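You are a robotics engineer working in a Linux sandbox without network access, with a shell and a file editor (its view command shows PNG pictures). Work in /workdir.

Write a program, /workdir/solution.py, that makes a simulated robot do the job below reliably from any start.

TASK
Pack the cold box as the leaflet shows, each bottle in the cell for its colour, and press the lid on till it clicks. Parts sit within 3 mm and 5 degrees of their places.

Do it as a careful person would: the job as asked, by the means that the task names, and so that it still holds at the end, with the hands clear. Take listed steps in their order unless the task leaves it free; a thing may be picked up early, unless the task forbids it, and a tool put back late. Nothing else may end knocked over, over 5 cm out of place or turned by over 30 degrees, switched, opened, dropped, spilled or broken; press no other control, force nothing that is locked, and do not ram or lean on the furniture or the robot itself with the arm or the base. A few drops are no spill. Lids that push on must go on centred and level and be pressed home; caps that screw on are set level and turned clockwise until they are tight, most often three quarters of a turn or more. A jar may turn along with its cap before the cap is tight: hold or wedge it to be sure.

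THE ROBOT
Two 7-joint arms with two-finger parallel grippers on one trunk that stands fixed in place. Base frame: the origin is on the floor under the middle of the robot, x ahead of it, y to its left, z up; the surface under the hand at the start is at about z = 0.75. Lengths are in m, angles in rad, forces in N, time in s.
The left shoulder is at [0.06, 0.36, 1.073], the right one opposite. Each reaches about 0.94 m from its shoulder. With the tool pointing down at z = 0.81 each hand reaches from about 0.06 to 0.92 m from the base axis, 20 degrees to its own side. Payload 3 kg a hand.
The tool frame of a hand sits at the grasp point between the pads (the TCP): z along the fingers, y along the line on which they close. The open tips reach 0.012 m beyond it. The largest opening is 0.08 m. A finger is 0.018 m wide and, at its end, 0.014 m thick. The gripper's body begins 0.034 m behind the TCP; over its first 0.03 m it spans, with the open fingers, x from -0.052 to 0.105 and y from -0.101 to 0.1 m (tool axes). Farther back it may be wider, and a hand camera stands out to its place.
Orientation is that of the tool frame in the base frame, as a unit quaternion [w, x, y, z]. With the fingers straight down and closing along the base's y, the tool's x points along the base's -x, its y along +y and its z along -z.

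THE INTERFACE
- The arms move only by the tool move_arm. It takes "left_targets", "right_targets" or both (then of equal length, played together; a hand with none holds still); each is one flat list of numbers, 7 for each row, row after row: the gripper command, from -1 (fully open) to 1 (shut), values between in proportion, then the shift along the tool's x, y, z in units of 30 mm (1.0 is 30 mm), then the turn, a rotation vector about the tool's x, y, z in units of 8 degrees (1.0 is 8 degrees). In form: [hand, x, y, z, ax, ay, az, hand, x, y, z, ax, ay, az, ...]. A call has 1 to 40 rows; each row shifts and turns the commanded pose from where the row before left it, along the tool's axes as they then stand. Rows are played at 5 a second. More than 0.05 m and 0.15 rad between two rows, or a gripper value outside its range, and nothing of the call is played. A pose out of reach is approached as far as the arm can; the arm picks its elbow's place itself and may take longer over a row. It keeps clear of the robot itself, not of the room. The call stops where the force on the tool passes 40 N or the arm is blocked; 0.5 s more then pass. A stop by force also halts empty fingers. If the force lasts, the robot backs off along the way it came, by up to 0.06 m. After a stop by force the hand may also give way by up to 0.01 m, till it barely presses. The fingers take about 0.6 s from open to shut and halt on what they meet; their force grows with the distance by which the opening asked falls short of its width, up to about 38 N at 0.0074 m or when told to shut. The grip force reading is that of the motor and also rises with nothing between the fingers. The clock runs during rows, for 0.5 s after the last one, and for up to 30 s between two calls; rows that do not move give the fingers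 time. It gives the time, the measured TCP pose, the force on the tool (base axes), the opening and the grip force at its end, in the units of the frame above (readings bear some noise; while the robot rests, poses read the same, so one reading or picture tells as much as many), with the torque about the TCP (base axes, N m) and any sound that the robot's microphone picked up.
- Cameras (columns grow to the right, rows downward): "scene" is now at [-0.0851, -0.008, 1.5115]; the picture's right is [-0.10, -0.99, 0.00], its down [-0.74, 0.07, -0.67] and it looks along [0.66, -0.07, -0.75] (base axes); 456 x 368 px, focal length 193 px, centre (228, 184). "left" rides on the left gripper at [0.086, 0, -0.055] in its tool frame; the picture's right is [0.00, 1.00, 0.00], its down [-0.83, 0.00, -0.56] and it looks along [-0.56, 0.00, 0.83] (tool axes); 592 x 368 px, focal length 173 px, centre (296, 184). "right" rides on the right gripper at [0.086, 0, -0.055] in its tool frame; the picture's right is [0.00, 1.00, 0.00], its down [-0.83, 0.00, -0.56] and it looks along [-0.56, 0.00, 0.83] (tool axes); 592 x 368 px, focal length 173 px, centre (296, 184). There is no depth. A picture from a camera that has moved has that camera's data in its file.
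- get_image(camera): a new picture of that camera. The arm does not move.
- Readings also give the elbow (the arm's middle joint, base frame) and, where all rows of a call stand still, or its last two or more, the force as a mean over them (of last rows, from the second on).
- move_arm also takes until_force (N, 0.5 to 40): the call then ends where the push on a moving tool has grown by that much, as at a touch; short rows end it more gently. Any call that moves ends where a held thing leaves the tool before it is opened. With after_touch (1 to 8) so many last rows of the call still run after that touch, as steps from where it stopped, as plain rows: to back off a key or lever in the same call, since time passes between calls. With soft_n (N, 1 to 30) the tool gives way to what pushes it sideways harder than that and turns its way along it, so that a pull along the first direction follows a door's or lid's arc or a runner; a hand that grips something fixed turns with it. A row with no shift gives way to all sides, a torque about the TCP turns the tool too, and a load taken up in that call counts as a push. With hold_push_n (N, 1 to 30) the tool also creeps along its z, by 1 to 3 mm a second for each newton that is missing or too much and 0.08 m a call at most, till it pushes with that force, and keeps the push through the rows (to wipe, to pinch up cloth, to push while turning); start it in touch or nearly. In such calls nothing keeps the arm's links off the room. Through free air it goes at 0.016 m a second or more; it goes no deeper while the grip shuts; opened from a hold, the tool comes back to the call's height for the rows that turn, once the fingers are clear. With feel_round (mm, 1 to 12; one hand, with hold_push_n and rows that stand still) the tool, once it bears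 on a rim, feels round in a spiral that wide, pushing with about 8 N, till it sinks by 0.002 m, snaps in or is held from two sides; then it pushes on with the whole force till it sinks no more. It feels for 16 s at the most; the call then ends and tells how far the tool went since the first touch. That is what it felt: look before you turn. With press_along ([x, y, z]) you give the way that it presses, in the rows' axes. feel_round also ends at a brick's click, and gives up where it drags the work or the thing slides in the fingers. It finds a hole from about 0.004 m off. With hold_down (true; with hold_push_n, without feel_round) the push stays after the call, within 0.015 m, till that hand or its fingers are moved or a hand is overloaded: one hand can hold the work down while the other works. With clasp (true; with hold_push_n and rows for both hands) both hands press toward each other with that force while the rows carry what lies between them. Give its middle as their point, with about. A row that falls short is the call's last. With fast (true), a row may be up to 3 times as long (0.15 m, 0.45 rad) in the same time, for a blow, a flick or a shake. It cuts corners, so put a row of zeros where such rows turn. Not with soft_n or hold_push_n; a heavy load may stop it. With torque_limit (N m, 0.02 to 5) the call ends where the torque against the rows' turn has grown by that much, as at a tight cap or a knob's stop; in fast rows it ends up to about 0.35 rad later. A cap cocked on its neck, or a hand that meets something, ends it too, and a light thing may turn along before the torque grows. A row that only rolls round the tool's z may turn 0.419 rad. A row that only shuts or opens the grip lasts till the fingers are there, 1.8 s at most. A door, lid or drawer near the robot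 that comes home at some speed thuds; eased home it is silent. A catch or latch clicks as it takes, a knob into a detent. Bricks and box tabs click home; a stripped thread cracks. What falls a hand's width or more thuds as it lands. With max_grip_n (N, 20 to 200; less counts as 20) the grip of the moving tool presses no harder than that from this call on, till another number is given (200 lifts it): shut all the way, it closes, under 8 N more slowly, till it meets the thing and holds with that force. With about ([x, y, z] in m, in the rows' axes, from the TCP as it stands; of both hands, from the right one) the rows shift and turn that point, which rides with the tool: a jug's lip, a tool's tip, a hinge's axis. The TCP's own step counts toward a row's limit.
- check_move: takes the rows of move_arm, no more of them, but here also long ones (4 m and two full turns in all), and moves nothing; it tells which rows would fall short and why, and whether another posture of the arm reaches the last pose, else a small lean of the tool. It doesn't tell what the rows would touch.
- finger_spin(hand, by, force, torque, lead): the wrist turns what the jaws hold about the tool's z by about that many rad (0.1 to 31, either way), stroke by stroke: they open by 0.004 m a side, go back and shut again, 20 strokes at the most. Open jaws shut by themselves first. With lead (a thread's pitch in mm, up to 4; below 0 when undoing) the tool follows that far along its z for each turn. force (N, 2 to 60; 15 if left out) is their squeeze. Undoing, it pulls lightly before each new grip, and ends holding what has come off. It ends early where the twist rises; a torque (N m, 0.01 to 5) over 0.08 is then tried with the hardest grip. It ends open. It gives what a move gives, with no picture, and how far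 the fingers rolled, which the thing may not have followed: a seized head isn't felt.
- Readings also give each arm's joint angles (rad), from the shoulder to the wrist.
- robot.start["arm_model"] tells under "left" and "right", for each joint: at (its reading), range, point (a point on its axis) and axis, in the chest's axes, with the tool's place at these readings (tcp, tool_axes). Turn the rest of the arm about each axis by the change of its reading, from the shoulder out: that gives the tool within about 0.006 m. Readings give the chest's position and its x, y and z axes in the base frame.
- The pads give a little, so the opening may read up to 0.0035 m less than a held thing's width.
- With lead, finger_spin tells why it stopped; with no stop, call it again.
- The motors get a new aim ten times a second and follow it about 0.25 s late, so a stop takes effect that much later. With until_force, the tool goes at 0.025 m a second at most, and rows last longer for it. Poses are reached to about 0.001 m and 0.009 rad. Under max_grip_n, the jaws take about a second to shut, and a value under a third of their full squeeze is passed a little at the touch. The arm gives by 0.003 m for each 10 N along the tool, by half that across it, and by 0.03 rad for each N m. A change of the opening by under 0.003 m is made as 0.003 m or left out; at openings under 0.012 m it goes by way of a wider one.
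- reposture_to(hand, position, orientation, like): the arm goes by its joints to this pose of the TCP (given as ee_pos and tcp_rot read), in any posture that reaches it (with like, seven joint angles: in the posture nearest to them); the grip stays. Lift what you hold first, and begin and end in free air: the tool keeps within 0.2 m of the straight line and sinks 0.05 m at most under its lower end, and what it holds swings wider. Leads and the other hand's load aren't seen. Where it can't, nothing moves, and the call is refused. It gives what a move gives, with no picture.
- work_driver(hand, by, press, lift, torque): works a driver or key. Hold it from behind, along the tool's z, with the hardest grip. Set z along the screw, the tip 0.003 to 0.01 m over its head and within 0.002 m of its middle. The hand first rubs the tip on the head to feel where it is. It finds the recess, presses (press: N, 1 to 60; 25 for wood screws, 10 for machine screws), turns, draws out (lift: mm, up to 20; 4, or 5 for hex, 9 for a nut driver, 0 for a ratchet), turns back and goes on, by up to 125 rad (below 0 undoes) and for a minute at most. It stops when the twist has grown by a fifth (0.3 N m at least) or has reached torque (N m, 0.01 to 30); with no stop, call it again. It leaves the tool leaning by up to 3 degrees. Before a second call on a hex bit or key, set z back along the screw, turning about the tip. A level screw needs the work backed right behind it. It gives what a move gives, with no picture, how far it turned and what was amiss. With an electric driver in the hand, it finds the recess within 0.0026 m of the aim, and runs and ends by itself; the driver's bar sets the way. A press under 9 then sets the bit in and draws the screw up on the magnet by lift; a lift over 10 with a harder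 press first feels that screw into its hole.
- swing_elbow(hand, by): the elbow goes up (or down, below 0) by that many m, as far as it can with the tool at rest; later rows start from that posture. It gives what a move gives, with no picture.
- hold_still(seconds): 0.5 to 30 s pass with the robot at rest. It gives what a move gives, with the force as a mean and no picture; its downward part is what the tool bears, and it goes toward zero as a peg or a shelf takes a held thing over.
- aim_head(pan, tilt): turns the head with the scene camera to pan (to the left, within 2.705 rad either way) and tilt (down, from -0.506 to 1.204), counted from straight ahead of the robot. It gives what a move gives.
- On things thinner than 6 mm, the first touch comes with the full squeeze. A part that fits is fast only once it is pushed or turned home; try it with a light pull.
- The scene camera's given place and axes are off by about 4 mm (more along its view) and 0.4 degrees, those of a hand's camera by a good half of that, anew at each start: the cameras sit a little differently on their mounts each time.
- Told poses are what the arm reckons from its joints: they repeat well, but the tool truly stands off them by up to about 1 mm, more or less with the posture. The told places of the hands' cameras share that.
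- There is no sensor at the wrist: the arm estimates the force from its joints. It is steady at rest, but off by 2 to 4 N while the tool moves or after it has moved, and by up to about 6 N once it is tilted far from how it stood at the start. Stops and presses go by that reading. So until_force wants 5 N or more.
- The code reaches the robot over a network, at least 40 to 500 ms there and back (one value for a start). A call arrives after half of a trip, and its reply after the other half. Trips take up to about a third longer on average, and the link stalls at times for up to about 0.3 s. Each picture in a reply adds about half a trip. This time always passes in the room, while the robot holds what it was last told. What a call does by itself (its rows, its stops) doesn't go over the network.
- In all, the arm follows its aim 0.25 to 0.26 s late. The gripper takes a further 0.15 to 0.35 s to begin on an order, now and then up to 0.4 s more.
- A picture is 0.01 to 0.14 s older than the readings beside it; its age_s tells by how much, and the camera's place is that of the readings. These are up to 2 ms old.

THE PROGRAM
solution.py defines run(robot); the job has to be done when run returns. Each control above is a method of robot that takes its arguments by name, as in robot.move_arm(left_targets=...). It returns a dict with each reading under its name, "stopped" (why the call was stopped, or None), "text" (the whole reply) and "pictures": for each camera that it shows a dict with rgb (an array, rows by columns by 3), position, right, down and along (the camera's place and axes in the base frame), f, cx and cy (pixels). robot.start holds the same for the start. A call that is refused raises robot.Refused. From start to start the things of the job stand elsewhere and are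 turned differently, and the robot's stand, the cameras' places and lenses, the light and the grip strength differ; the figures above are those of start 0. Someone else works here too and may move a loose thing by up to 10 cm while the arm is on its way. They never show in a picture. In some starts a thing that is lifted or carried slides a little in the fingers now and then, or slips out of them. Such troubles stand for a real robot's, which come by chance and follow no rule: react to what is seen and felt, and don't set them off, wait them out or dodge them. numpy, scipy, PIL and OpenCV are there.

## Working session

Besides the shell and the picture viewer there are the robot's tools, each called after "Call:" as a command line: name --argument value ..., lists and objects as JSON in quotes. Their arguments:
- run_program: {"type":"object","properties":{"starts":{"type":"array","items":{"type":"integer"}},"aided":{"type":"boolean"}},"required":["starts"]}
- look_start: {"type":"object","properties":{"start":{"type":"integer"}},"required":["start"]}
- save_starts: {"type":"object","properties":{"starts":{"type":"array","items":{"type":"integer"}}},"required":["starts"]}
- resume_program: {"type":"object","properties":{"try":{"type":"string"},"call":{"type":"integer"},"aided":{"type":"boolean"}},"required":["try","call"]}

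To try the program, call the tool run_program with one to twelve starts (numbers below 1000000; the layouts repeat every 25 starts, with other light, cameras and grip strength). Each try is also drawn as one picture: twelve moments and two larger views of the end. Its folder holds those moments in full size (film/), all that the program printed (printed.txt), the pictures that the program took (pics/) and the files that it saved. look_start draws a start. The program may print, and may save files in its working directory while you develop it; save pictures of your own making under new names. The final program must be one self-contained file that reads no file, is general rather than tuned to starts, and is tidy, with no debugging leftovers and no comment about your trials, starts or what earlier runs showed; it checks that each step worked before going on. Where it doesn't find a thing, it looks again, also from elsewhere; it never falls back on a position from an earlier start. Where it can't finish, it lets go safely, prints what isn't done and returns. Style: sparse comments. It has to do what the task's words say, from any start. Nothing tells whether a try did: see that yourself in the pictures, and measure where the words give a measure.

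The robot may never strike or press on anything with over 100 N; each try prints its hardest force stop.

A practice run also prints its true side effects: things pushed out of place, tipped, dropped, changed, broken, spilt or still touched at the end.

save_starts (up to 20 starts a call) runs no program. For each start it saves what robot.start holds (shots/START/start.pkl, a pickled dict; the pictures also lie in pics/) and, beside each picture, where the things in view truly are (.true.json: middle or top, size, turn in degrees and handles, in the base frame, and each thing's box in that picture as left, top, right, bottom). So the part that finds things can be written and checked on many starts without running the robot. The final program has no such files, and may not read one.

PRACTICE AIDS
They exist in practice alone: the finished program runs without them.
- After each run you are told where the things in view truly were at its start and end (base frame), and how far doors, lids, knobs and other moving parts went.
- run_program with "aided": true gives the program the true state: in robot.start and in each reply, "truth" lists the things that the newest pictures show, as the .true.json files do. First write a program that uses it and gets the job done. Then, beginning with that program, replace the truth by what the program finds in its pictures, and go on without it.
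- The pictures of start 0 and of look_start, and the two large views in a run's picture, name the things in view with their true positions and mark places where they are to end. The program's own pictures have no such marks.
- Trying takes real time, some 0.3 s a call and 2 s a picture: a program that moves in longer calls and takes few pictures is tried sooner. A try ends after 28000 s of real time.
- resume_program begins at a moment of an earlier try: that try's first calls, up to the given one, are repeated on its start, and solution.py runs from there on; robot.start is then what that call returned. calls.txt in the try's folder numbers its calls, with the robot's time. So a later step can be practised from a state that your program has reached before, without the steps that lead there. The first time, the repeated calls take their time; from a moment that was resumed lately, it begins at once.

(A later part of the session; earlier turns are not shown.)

View /workdir/v/a.png

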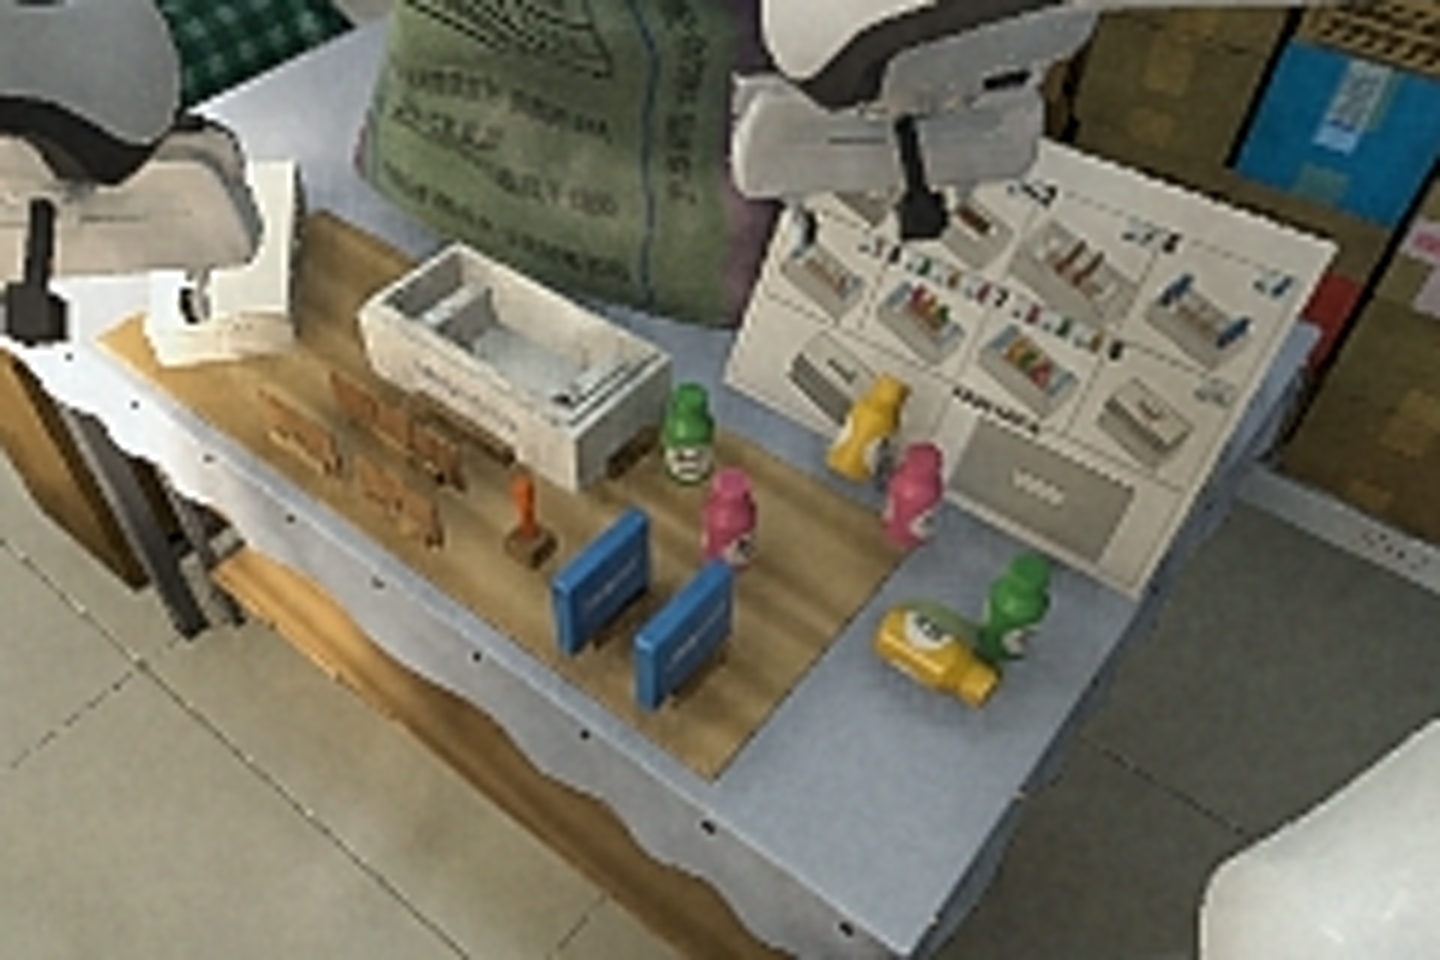

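View /workdir/v/b.png

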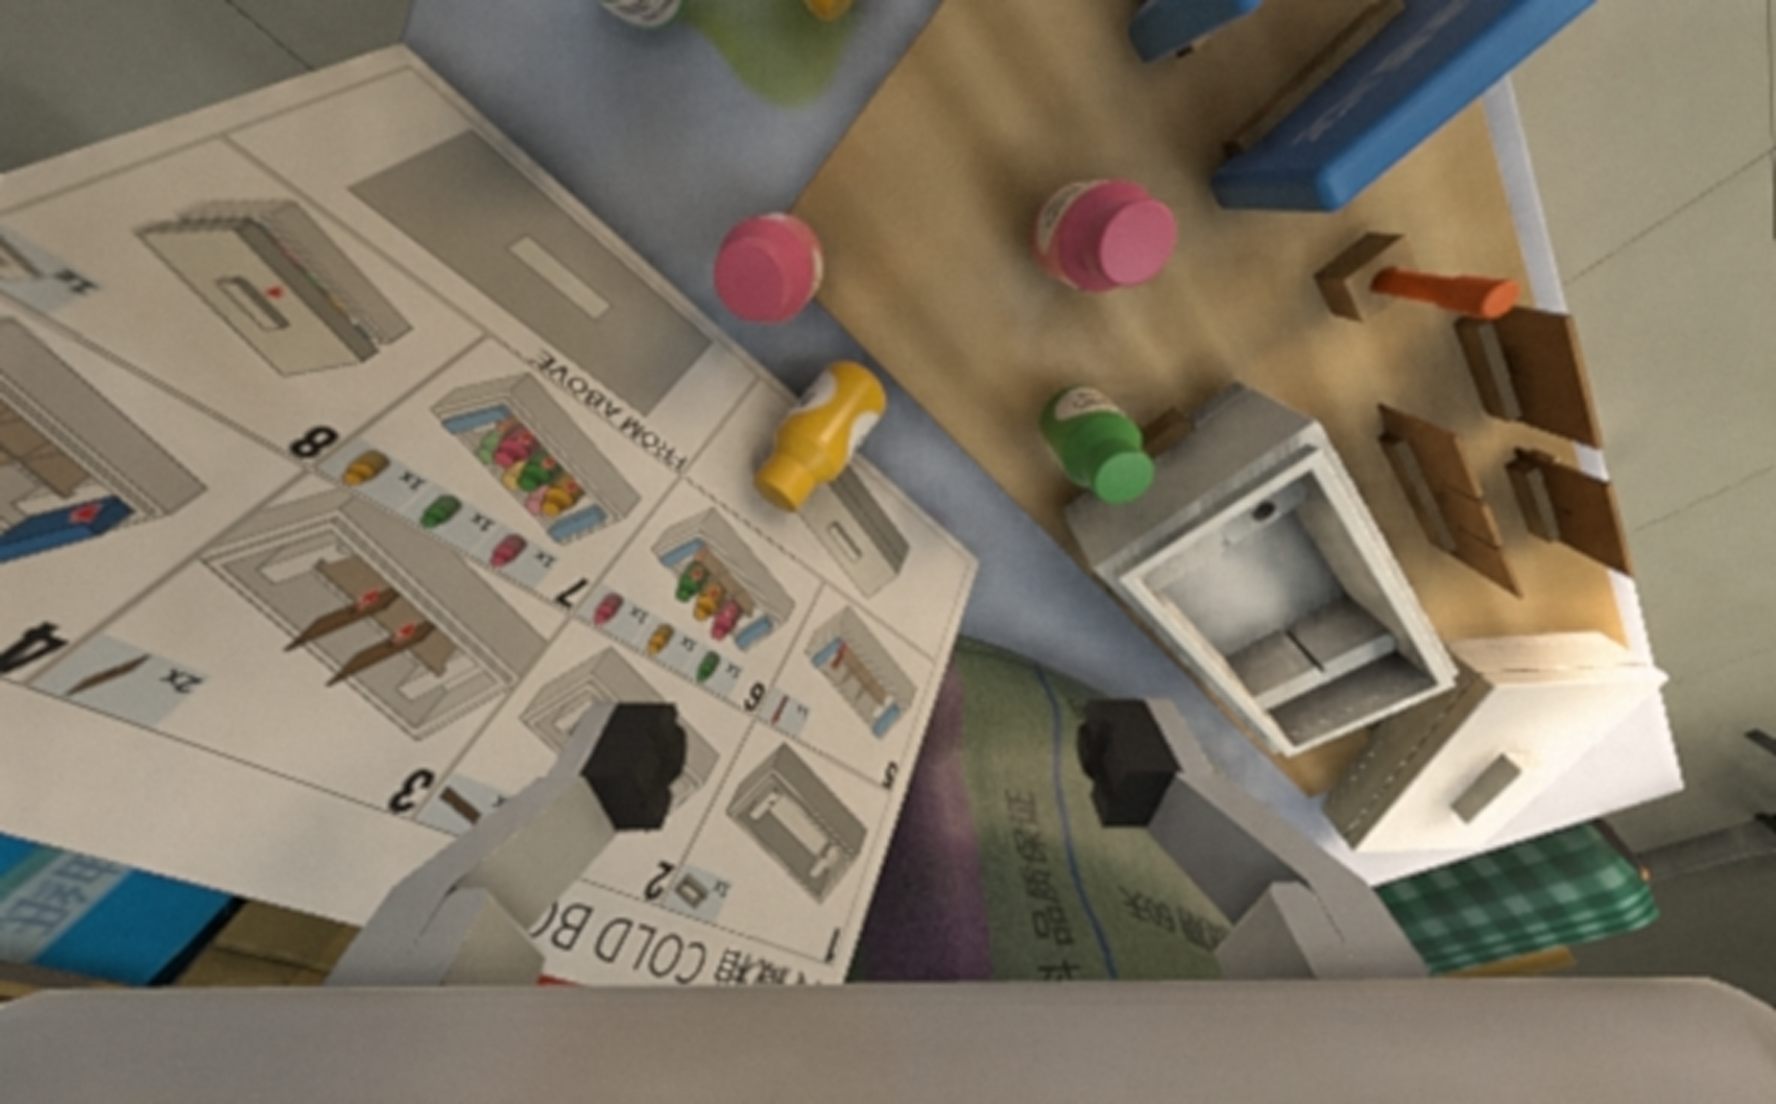

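View /workdir/v/c.png

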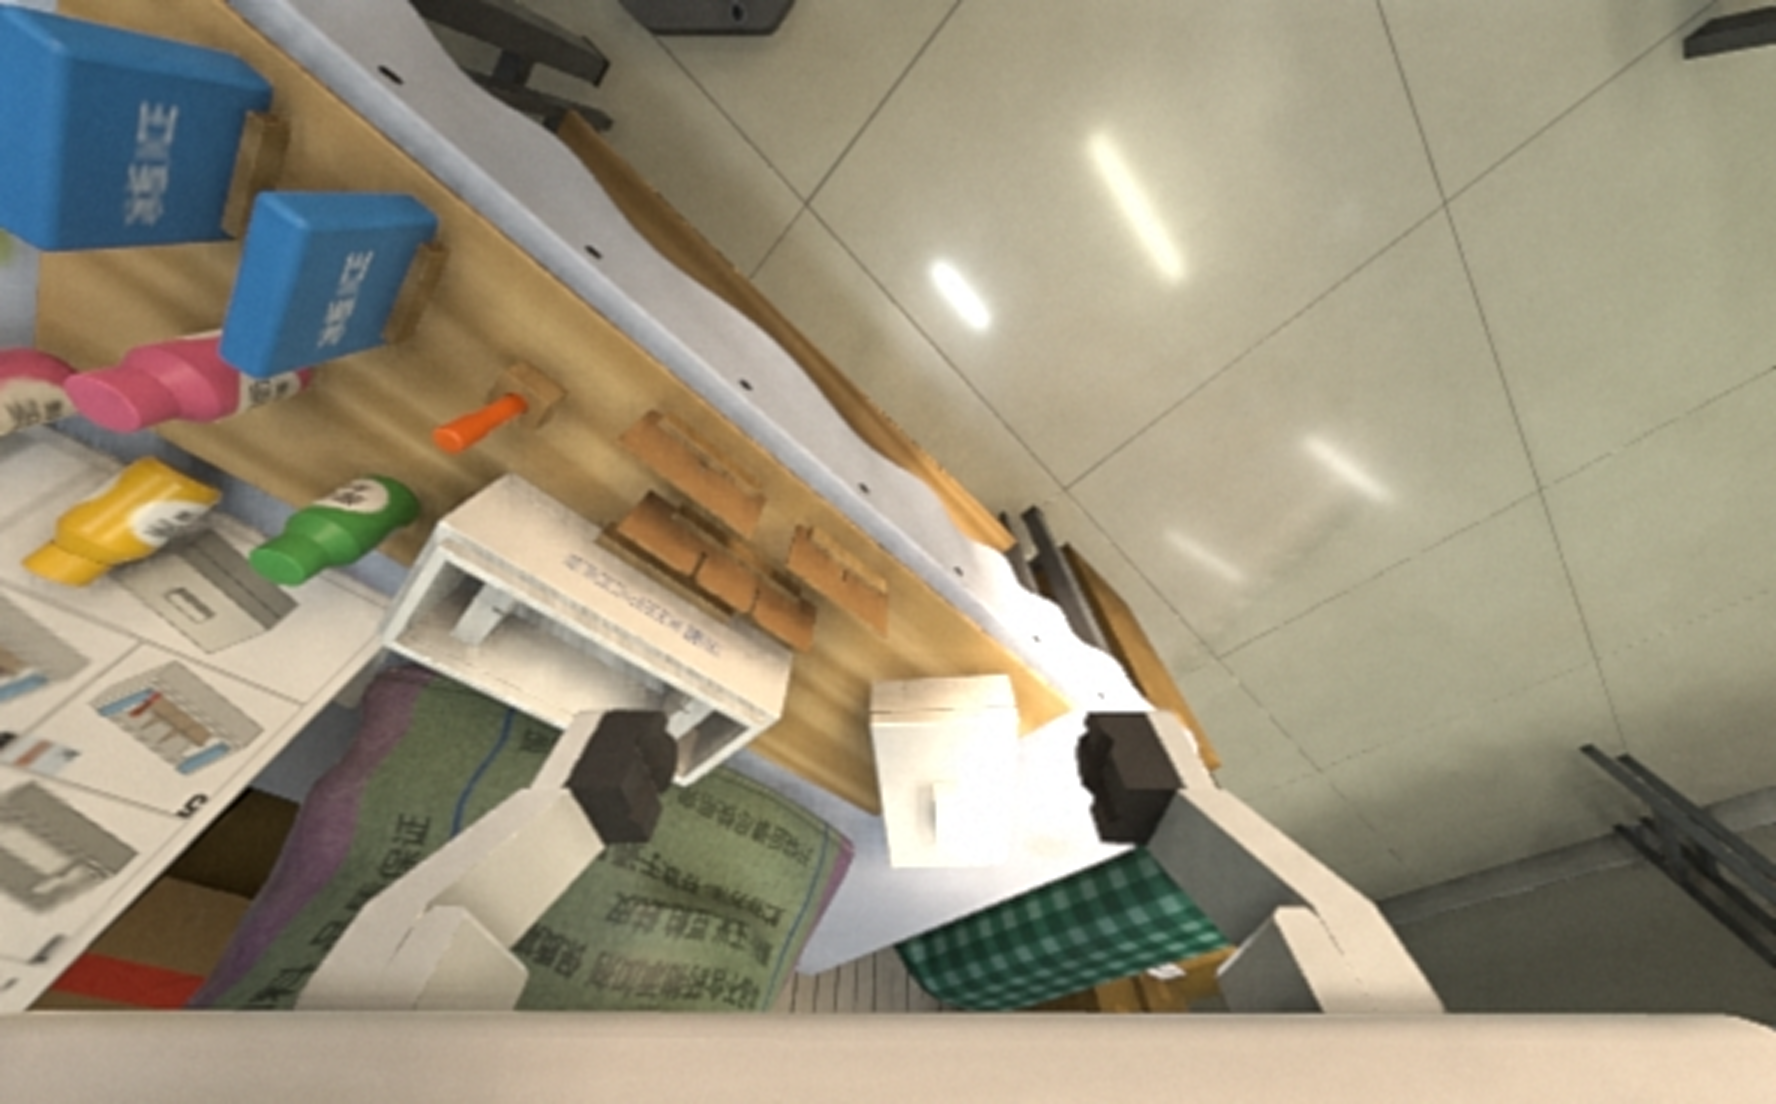

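```bash
cd /workdir && python3 - <<E
import json,glob
for f in sorted(glob.glob('shots/*/pics/*.true.json')):
    d=json.load(open(f))
    if set(d)!={'time_s','things'}: print(f,d.keys())
    for x in d['things']:
        if 'size' not in x: print(f,x)
E
python3 - <<E
import cv2,numpy as np
ims=[cv2.resize(cv2.imread(f'/workdir/shots/{i}/pics/000_scene.png')[60:290,70:390],None,fx=2,fy=2,interpolation=cv2.INTER_CUBIC) for i in [1,2,4,6,10,13]]
cv2.imwrite('/workdir/v/a.png',np.vstack([np.hstack(ims[:3]),np.hstack(ims[3:])]))
E
```

```text
shots/4/pics/000_left.true.json {'name': 'woven sack', 'centre': [0.792, 0.605, 1.122], 'corners': [[0.919, 0.84, 0.858], [0.662, 0.927, 0.751], [0.635, 0.53, 1.046], [0.832, 0.332, 1.42]], 'top_z': 1.494, 'box': [243, 174, 476, 327]}
shots/4/pics/000_right.true.json {'name': 'woven sack', 'centre': [0.792, 0.605, 1.122], 'corners': [[0.919, 0.84, 0.858], [0.662, 0.927, 0.751], [0.635, 0.53, 1.046], [0.832, 0.332, 1.42]], 'top_z': 1.494, 'box': [436, 186, 592, 336]}
shots/4/pics/000_scene.true.json {'name': 'woven sack', 'centre': [0.792, 0.605, 1.122], 'corners': [[0.919, 0.84, 0.858], [0.662, 0.927, 0.751], [0.635, 0.53, 1.046], [0.832, 0.332, 1.42]], 'top_z': 1.494, 'box': [169, 0, 288, 144]}
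```

View /workdir/v/a.png

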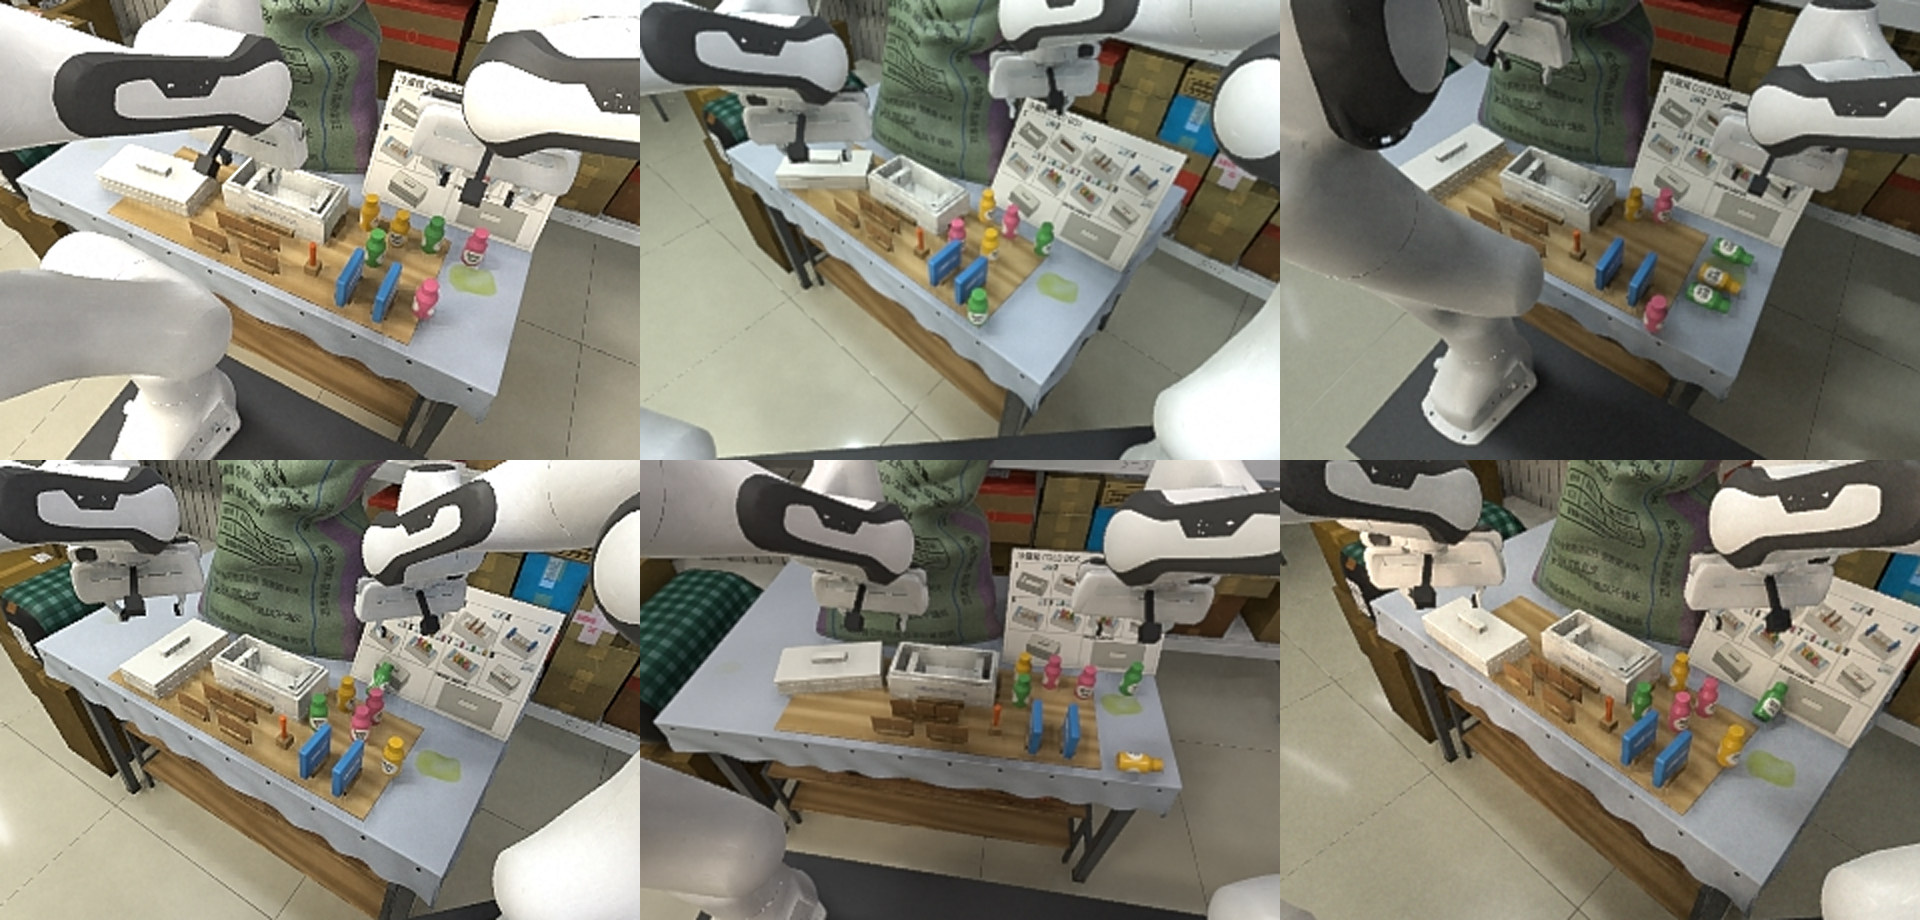

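```bash
cd /workdir && mkdir -p dev && cat > dev/base0.py <<'E'
import numpy as np, cv2, pickle, time
from scipy.spatial.transform import Rotation as Rot

def qmat(q):
    return Rot.from_quat([q[1], q[2], q[3], q[0]]).as_matrix()
def rz(a):
    return Rot.from_rotvec([0, 0, a]).as_matrix()
def ry(a):
    return Rot.from_rotvec([0, a, 0]).as_matrix()
def rx(a):
    return Rot.from_rotvec([a, 0, 0]).as_matrix()
DOWN = np.diag([-1., 1, -1])
def tool(heading, pitch=0.0):
    return rz(heading) @ ry(-pitch) @ DOWN

class Bot:
    def __init__(s, robot):
        s.r = robot; s.last = robot.start; s.g = {'left': -1., 'right': -1.}; s.n = 0
    def pose(s, h):
        return np.array(s.last[h + '_ee_pos']), qmat(s.last[h + '_tcp_rot'])
    def rows(s, h, p1, R1, step=0.04, ang=0.13):
        p, R = s.pose(h)
        rv = Rot.from_matrix(R.T @ R1).as_rotvec()
        n = int(max(1, np.ceil(np.linalg.norm(p1 - p) / step), np.ceil(np.linalg.norm(rv) / ang)))
        out = []; d = (p1 - p) / n; dR = Rot.from_rotvec(rv / n).as_matrix()
        for i in range(n):
            out.append([s.g[h], *(R.T @ d / 0.03), *(rv / n / np.radians(8))]); R = R @ dR
        return out
    def play(s, h, rows, **k):
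        for i in range(0, len(rows), 40):
            s.last = s.r.move_arm(**{h + '_targets': [float(x) for r in rows[i:i + 40] for x in r]}, **k)
            if s.last['stopped']: print('STOP', s.last['stopped']); break
        return s.last
    def go(s, h, p, R=None, step=0.04, **k):
        p = np.array(p, float)
        if R is None: R = s.pose(h)[1]
        t=time.time()
        s.play(h, s.rows(h, p, R, step), **k)
        q, Q = s.pose(h)
        print('go', h, p.round(4), 'err', ((q - p) * 1000).round(1), np.degrees(Rot.from_matrix(R.T @ Q).as_rotvec()).round(2), 'F', s.last[h + '_ft_force'], 'q', s.last[h+'_joint angles'], 't', s.last['clock'], round(time.time()-t,1))
    def grip(s, h, w, **k):
        s.g[h] = float(np.clip(1 - 2 * w / 0.08, -1, 1))
        s.play(h, [[s.g[h], 0, 0, 0, 0, 0, 0]] * 3, **k)
        print('grip', h, w, s.last[h + '_opening'], s.last[h + '_finger_force'])
    def snap(s, c, name):
        r = s.r.get_image(camera=c); s.n += 1
        pickle.dump({k: v for k, v in r.items()}, open('%02d_%s.pkl' % (s.n, name), 'wb'))
        return r
    def look(s, h, target, dist, heading, pitch, name):
        R = tool(heading, pitch)
        al = R @ np.array([-0.5624, 0, 0.8268])
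        p = np.array(target) - al * dist - R @ np.array([0.086, 0, -0.055])
        s.go(h, p, R)
        return s.snap(h, name)
E
cat > dev/e1.py <<'E'
def run(robot):
    b = Bot(robot)
    T = {}
    for t in robot.start['truth']['things'] if isinstance(robot.start['truth'], dict) else robot.start['truth']:
        T.setdefault(t['name'], []).append(t)
    print(robot.start['truth'])
    box = T['cold box'][0]; a = np.radians(box['yaw']); o = np.array([*box['centre'][:2], 0.]); B = rz(a)
    W = lambda x, y, z: o + B @ np.array([x, y, z])
    hd = a + np.pi / 2
    b.go('right', W(0.35, -0.05, 1.05), tool(hd, 0.35))
    print(b.last['text'], b.last.keys(), b.last['pictures'].keys())
    L = np.array(T['cold box leaflet'][0]['centre'])
    up = B @ np.array([0, 0.587, 0.81]); rt = B @ np.array([1., 0, 0])
    b.look('right', L, 0.26, hd, 0.35, 'leaf')
    b.look('right', L + 0.02 * up, 0.19, hd, 0.35, 'leaf')
    for u, v in [(-0.11, 0.11), (0.0, 0.11), (0.11, 0.11), (0.11, 0.03), (0, 0.03), (-0.11, 0.03)]:
        b.look('right', L + u * rt + v * up, 0.135, hd, 0.35, 'leafc')
    b.go('right', W(0.35, -0.05, 1.1), tool(hd, 0))
    b.go('right', W(0.45, -0.15, 1.1), tool(hd, 0))
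    b.look('left', W(0, 0, 0.80), 0.25, hd, 0, 'box')
    b.look('left', W(0, 0, 0.80), 0.17, hd, -0.3, 'box')
    b.look('left', W(0, 0, 0.80), 0.17, hd, -0.55, 'box')
    b.look('left', W(0.07, 0, 0.80), 0.14, hd, -0.55, 'box')
    b.look('left', W(-0.07, 0, 0.80), 0.14, hd, -0.55, 'box')
    b.look('left', W(-0.03, -0.15, 0.80), 0.17, hd, 0, 'div')
    b.look('left', W(-0.03, -0.15, 0.79), 0.17, hd, 0.4, 'div')
    b.look('left', W(0.145, -0.137, 0.80), 0.18, hd, 0.2, 'log')
    b.go('left', W(-0.1, -0.15, 1.05), tool(hd, 0))
    b.look('left', T['cold box lid'][0]['centre'], 0.22, hd, 0.2, 'lid')
E
cat dev/base0.py dev/e1.py > solution.py
```

```text
(no output)
```

Call:
run_program --starts '[10]' --aided true

```text
start 10: the program ran to its end; ended at 45 s after 38 calls; force stops 0; side effects: inbound was pushed out of place; picture: runs/003_start10/film.png
truly, at the start (base frame, m): long divider middle [0.521, 0.18, 0.787], turned -90.0 degrees; short divider middle [0.465, 0.245, 0.787], turned -90.0 degrees; short divider middle [0.465, 0.115, 0.787], turned -90.0 degrees; ice pack middle [0.498, -0.085, 0.802], turned -90.0 degrees; ice pack middle [0.498, -0.165, 0.802], turned -90.0 degrees; pink yoghurt bottle middle [0.686, -0.125, 0.805], turned -90.0 degrees; yellow yoghurt bottle middle [0.455, -0.319, 0.771], turned -179.0 degrees; green yoghurt bottle middle [0.608, -0.05, 0.805], turned -90.0 degrees; yellow yoghurt bottle middle [0.686, -0.05, 0.805], turned -90.0 degrees; green yoghurt bottle middle [0.701, -0.33, 0.796], turned 42.0 degrees; pink yoghurt bottle middle [0.661, -0.209, 0.805], turned -179.0 degrees; temperature logger middle [0.508, 0.005, 0.803], turned -90.0 degrees; cold box lid middle [0.639, 0.458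, 0.795], turned 104.0 degrees; cold box middle [0.645, 0.15, 0.801], turned -90.0 degrees; packing board middle [0.583, 0.15, 0.767], turned -90.0 degrees; cold box leaflet middle [0.861, -0.201, 0.883], turned -89.0 degrees
truly, at the end (base frame, m): long divider middle [0.521, 0.18, 0.787], turned -90.0 degrees; short divider middle [0.465, 0.245, 0.787], turned -90.0 degrees; short divider middle [0.465, 0.115, 0.787], turned -90.0 degrees; ice pack middle [0.498, -0.085, 0.802], turned -90.0 degrees; ice pack middle [0.498, -0.165, 0.802], turned -90.0 degrees; pink yoghurt bottle middle [0.686, -0.125, 0.805], turned -90.0 degrees; yellow yoghurt bottle middle [0.455, -0.319, 0.771], turned -179.0 degrees; green yoghurt bottle middle [0.608, -0.05, 0.805], turned -90.0 degrees; yellow yoghurt bottle middle [0.686, -0.05, 0.805], turned -90.0 degrees; green yoghurt bottle middle [0.701, -0.33, 0.796], turned 42.0 degrees; pink yoghurt bottle middle [0.661, -0.209, 0.805], turned -179.0 degrees; temperature logger middle [0.508, 0.005, 0.803], turned -90.0 degrees; cold box lid middle [0.639, 0.458, 0.795], turned 104.0 degrees; cold box middle [0.645, 0.15, 0.801], turned -89.0 degrees; packing board middle [0.583, 0.15, 0.767], turned -90.0 degrees; woven sack middle [0.942, 0.272, 1.125]
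 t 8.9 1.6
go right [ 0.9156 -0.311   1.0287] err [-0.3  1.  -0.2] [-0.02  0.02 -0.11] F [-0.8, 1.6, -0.1] q [0.007, 1.005, 0.126, 0.731, -0.145, 1.061, 0.103] t 11.0 2.6
go right [ 0.8687 -0.311   0.9639] err [-0.5 -0.5  0.4] [ 0.04 -0.34  0.23] F [-0.6, -0.6, 2.4] q [-0.026, 0.777, 0.122, 1.302, -0.155, 0.716, 0.148] t 12.6 1.7
go right [ 0.8687 -0.201   0.9639] err [ 1.  -1.1 -0.4] [ 0.17 -0.1   0.32] F [0.4, -0.9, 1.0] q [0.141, 0.846, 0.093, 1.176, -0.197, 0.785, 0.312] t 14.4 1.4
go right [ 0.8687 -0.091   0.9639] err [-0.7 -0.7 -0.2] [ 0.09  0.36 -0.13] F [-0.7, 0.5, 0.7] q [0.302, 1.012, 0.077, 0.869, -0.216, 0.944, 0.429] t 16.2 1.5
go right [ 0.595 -0.2    1.1  ] err [-0.8 -0.   0.1] [-0.23 -0.23 -0.23] F [0.1, 0.8, 0.3] q [0.105, 0.007, 0.185, 1.984, 0.002, 1.147, 0.286] t 19.4 2.7
go right [ 0.495 -0.3    1.1  ] err [ 0.4 -0.5 -0.4] [-0.34 -0.11 -0.23] F [0.6, -0.6, 0.5] q [0.044, -0.353, 0.084, 2.37, 0.037, 1.121, 0.101] t 20.9 1.6
go left [0.5904 0.15   0.9517] err [-0.4  1.1  1.4] [-0.11  0.    0.  ] F [-0.9, -0.5, 1.3] q [0.195, 0.213, 0.185, 2.121, -0.054, 0.813, 0.414] t 23.5 2.0
go left [0.6611 0.15   0.8846] err [-0.1 -1.5 -0.4] [-0.03  0.06  0.23] F [-1.7, 0.7, 0.8] q [0.173, 0.653, 0.171, 1.581, -0.012, 1.201, 0.328] t 26.0 2.7
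go left [0.6815 0.15   0.878 ] err [0.2 0.9 1.4] [ 0.36 -0.3  -0.02] F [-3.8, 0.8, 1.5] q [0.169, 0.93, 0.175, 1.114, 0.024, 1.627, 0.309] t 27.6 7.5
go left [0.6829 0.08   0.848 ] err [-0.   1.7 -0.7] [-0.3   0.17 -0.2 ] F [-8.0, 7.1, 4.1] q [0.272, 1.127, 0.188, 0.841, 0.031, 1.696, 0.396] t 29.2 20.5
go left [0.6829 0.22   0.848 ] err [-0.1 -2.8 -0.9] [0.   0.17 0.  ] F [-5.1, -2.1, -0.4] q [0.101, 0.918, 0.138, 1.215, 0.003, 1.557, 0.215] t 31.2 30.9
go left [0.4854 0.18   0.8856] err [-0.7  1.4 -1.1] [ 0.   -0.34 -0.34] F [-0.3, -0.2, 1.3] q [0.194, 0.08, 0.201, 2.536, -0.037, 0.522, 0.431] t 33.6 39.6
go left [0.4528 0.18   0.8651] err [ 0.6 -0.5  0.7] [ 0.16 -0.04  0.2 ] F [2.1, -1.4, 1.8] q [0.326, 0.084, -0.047, 2.656, -1.421, 0.103, 1.676] t 35.7 14.4
go left [0.4744 0.005  0.8889] err [1.4 0.4 0.3] [0.   0.32 0.  ] F [-0.2, -0.1, -0.5] q [0.412, 0.25, 0.29, 2.323, -0.442, 0.468, 1.073] t 38.6 2.4
go left [0.495 0.25  1.05 ] err [-0.6 -0.7 -1.7] [ 0.11 -0.34  0.11] F [-1.2, 1.7, 1.2] q [0.133, -0.276, 0.112, 2.433, 0.037, 0.977, 0.218] t 42.2 2.8
go left [0.5768 0.458  0.9119] err [-0.9  0.   0.8] [-0.1   0.44  0.13] F [-0.3, 1.0, 2.0] q [-0.075, 0.127, -0.108, 2.438, 0.126, 0.391, -0.295] t 44.4 2.4
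```

```bash
cd /workdir && ls runs/003_start10 runs/003_start10/pics | head -90 | tr '\n' ' '; head -c 3500 runs/003_start10/printed.txt | tail -c 2200; echo; head -12 runs/003_start10/calls.txt | cut -c1-200
cat > dev/mont.py <<'E'
import sys,pickle,cv2,numpy as np,glob
def load(f):
    if f.endswith('.pkl'):
        d=pickle.load(open(f,'rb')); p=list(d['pictures'].values())[0]; return p['rgb'][...,::-1].copy()
    return cv2.imread(f)
out,s,cols,flip=sys.argv[1],float(sys.argv[2]),int(sys.argv[3]),int(sys.argv[4])
ims=[load(f) for f in sys.argv[5:]]
if flip: ims=[i[::-1,::-1] for i in ims]
ims=[cv2.resize(i,None,fx=s,fy=s,interpolation=cv2.INTER_CUBIC if s>1 else cv2.INTER_AREA) for i in ims]
H=max(i.shape[0] for i in ims);W=max(i.shape[1] for i in ims)
ims=[cv2.copyMakeBorder(i,0,H-i.shape[0],0,W-i.shape[1],0) for i in ims]
while len(ims)%cols: ims.append(ims[0]*0)
cv2.imwrite(out,np.vstack([np.hstack(ims[i:i+cols]) for i in range(0,len(ims),cols)]))
E
python3 dev/mont.py v/a.png 2.6 1 1 runs/003_start10/02_leaf.pkl
```

```text
runs/003_start10: 01_leaf.pkl 02_leaf.pkl 03_leafc.pkl 04_leafc.pkl 05_leafc.pkl 06_leafc.pkl 07_leafc.pkl 08_leafc.pkl 09_box.pkl 10_box.pkl 11_box.pkl 12_box.pkl 13_box.pkl 14_div.pkl 15_div.pkl 16_log.pkl 17_lid.pkl calls.txt film film.png pics printed.txt solution.py  runs/003_start10/pics: 000_left.json 000_left.png 000_right.json 000_right.png 000_scene.json 000_scene.png 003_right.json 003_right.png 005_right.json 005_right.png 008_right.json 008_right.png 010_right.json 010_right.png 013_right.json 013_right.png 015_right.json 015_right.png 017_right.json 017_right.png 020_right.json 020_right.png 025_left.json 025_left.png 027_left.json 027_left.png 029_left.json 029_left.png 032_left.json 032_left.png 034_left.json 034_left.png 036_left.json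 036_left.png 039_left.json 039_left.png 041_left.json 041_left.png 045_left.json 045_left.png  0, 'foot_top_z': [0.759, 0.851]}, {'name': 'green yoghurt bottle', 'centre': [0.701, -0.33, 0.796], 'size': [0.043, 0.043, 0.092], 'yaw': 42.0, 'tilt': 0, 'foot_top_z': [0.75, 0.842]}, {'name': 'pink yoghurt bottle', 'centre': [0.661, -0.209, 0.805], 'size': [0.043, 0.043, 0.092], 'yaw': -179.0, 'tilt': 0, 'foot_top_z': [0.759, 0.851]}, {'name': 'temperature logger', 'centre': [0.508, 0.005, 0.803], 'size': [0.015, 0.015, 0.088], 'yaw': -90.0, 'tilt': 0, 'foot_top_z': [0.759, 0.847]}, {'name': 'cold box lid', 'centre': [0.639, 0.458, 0.795], 'size': [0.268, 0.133, 0.072], 'yaw': 104.0, 'tilt': 0, 'foot_top_z': [0.759, 0.831]}, {'name': 'cold box', 'centre': [0.645, 0.15, 0.801], 'size': [0.268, 0.133, 0.084], 'yaw': -90.0, 'tilt': 0, 'foot_top_z': [0.759, 0.843]}, {'name': 'packing board', 'centre': [0.583, 0.15, 0.767], 'size': [0.78, 0.296, 0.034], 'yaw': -90.0, 'tilt': 0, 'foot_top_z': [0.75, 0.784]}, {'name': 'cold box leaflet', 'centre': [0.861, -0.201, 0.883], 'size': [0.42, 0.193, 0.265], 'yaw': -89.0, 'tilt': 0, 'foot_top_z': [0.75, 1.015]}]
go right [ 0.595 -0.2    1.05 ] err [-0.5  0.3  0.1] [-0.09 -0.1   0.13] F [-1.4, -0.3, 0.6] q [0.124, -0.08, 0.18, 2.332, -0.166, 0.56, 0.433] t 1.8 2.0
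clock: 1.8
left_ee_pos: [0.4988, 0.2509, 1.0597]
left_tcp_rot: [-0.001, 0.0, 1.0, 0.0]
left_ft_force: [-0.6, -0.3, -0.3]
left_torque: [0.11, -0.09, 0.06]
left_opening: 0.0802
left_finger_force: 0.0
left_joint angles: [0.129, -0.272, 0.108, 2.398, 0.033, 1.016, 0.218]
left_elbow: [0.0528, 0.352, 1.399]
right_ee_pos: [0.5945, -0.1997, 1.0501]
right_tcp_rot: [0.175, 0.001, 0.985, 0.001]
right_ft_force: [-1.4, -0.3, 0.6]
right_torque: [-0.01, -0.31, -0.11]
right_opening: 0.0802
right_finger_force: 0.1
right_joint angles: [0.124, -0.08, 0.18, 2.332, -0.166, 0.56, 0.433]
right_elbow: [0.113, -0.339, 1.395]
right joints allow a turn about the tool's z of: [1.571, -4.014]
chest position: [0.0, -0.0001, 1.0728]
chest axes: [[1.0, 0.0, 0.0], [0.0, 1.0, 0.0], [0.0, 0.0, 1.0]]
head pan, tilt: [0.155, 0.85] dict_keys(['stopped', 'text', 'clock', 'left_ee_pos', 'left_tcp_rot', 'left_ft_force', 'left_torque', 'left_opening', 'left_finger_force', 'left_joint angles', 'left_elbow',
1 1.8 s move_arm
2 3.3 s move_arm
3 3.6 s get_image
4 4.9 s move_arm
5 5.2 s get_image
6 7.1 s move_arm
7 7.4 s get_image
8 8.9 s move_arm
9 9.2 s get_image
10 11.0 s move_arm
11 11.2 s get_image
12 12.6 s move_arm
```

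View /workdir/v/a.png

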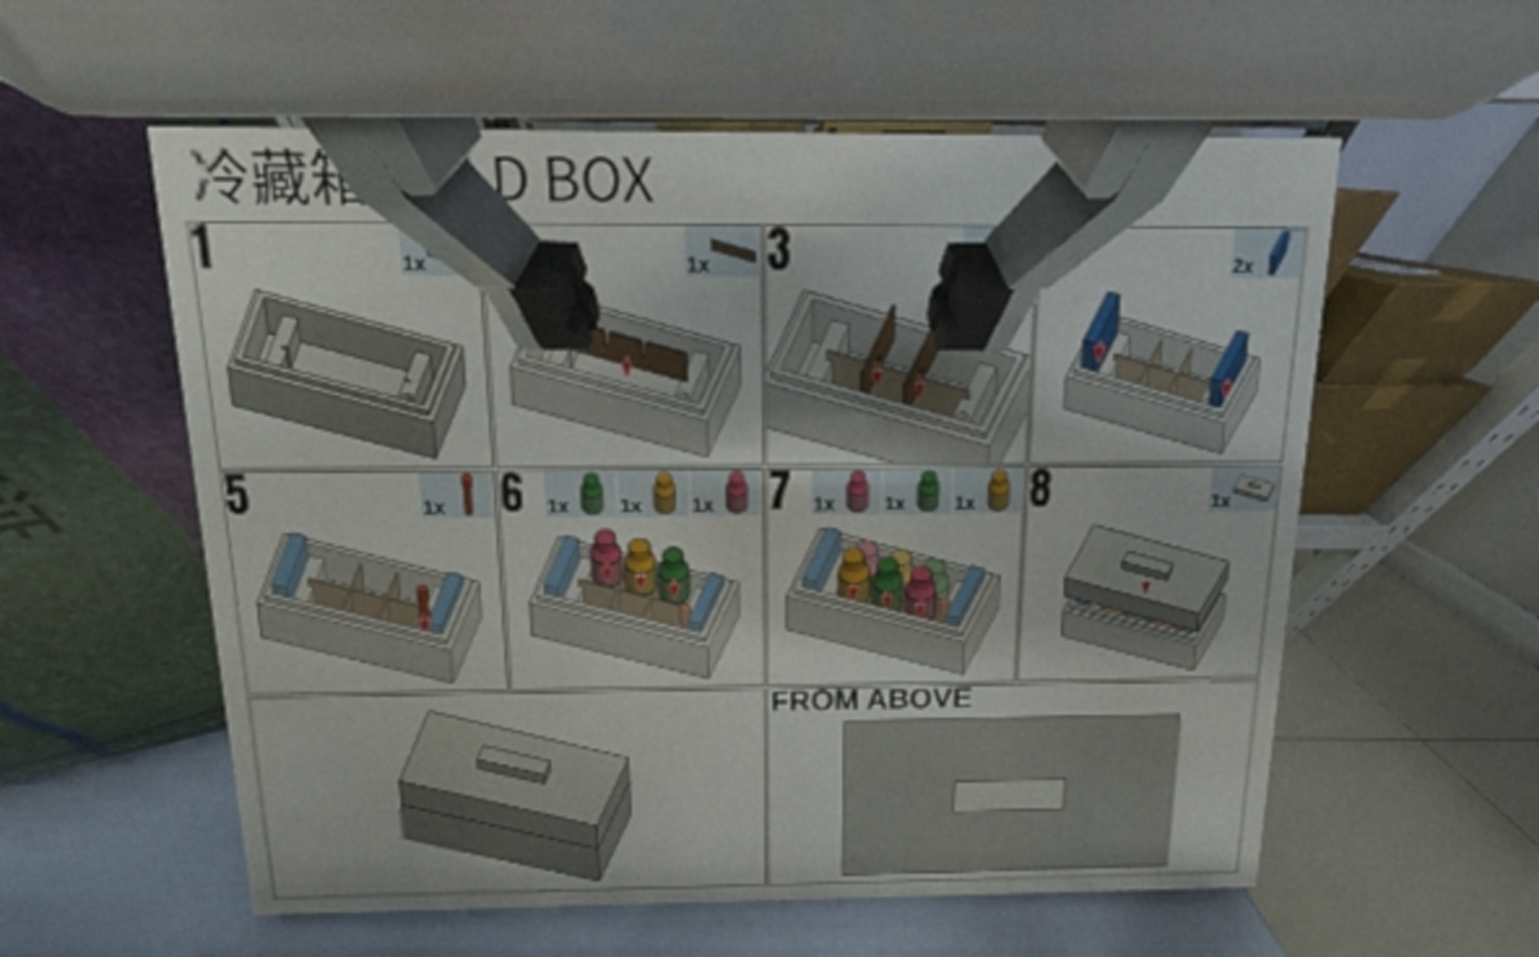

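```bash
cd /workdir && R=runs/003_start10; python3 dev/mont.py v/a.png 1.6 2 1 $R/03_leafc.pkl $R/04_leafc.pkl $R/07_leafc.pkl $R/08_leafc.pkl;  python3 dev/mont.py v/b.png 1.6 2 1 $R/09_box.pkl $R/11_box.pkl $R/12_box.pkl $R/13_box.pkl;  python3 dev/mont.py v/c.png 1.6 2 1 $R/14_div.pkl $R/15_div.pkl $R/16_log.pkl $R/17_lid.pkl
```

```text
(no output)
```

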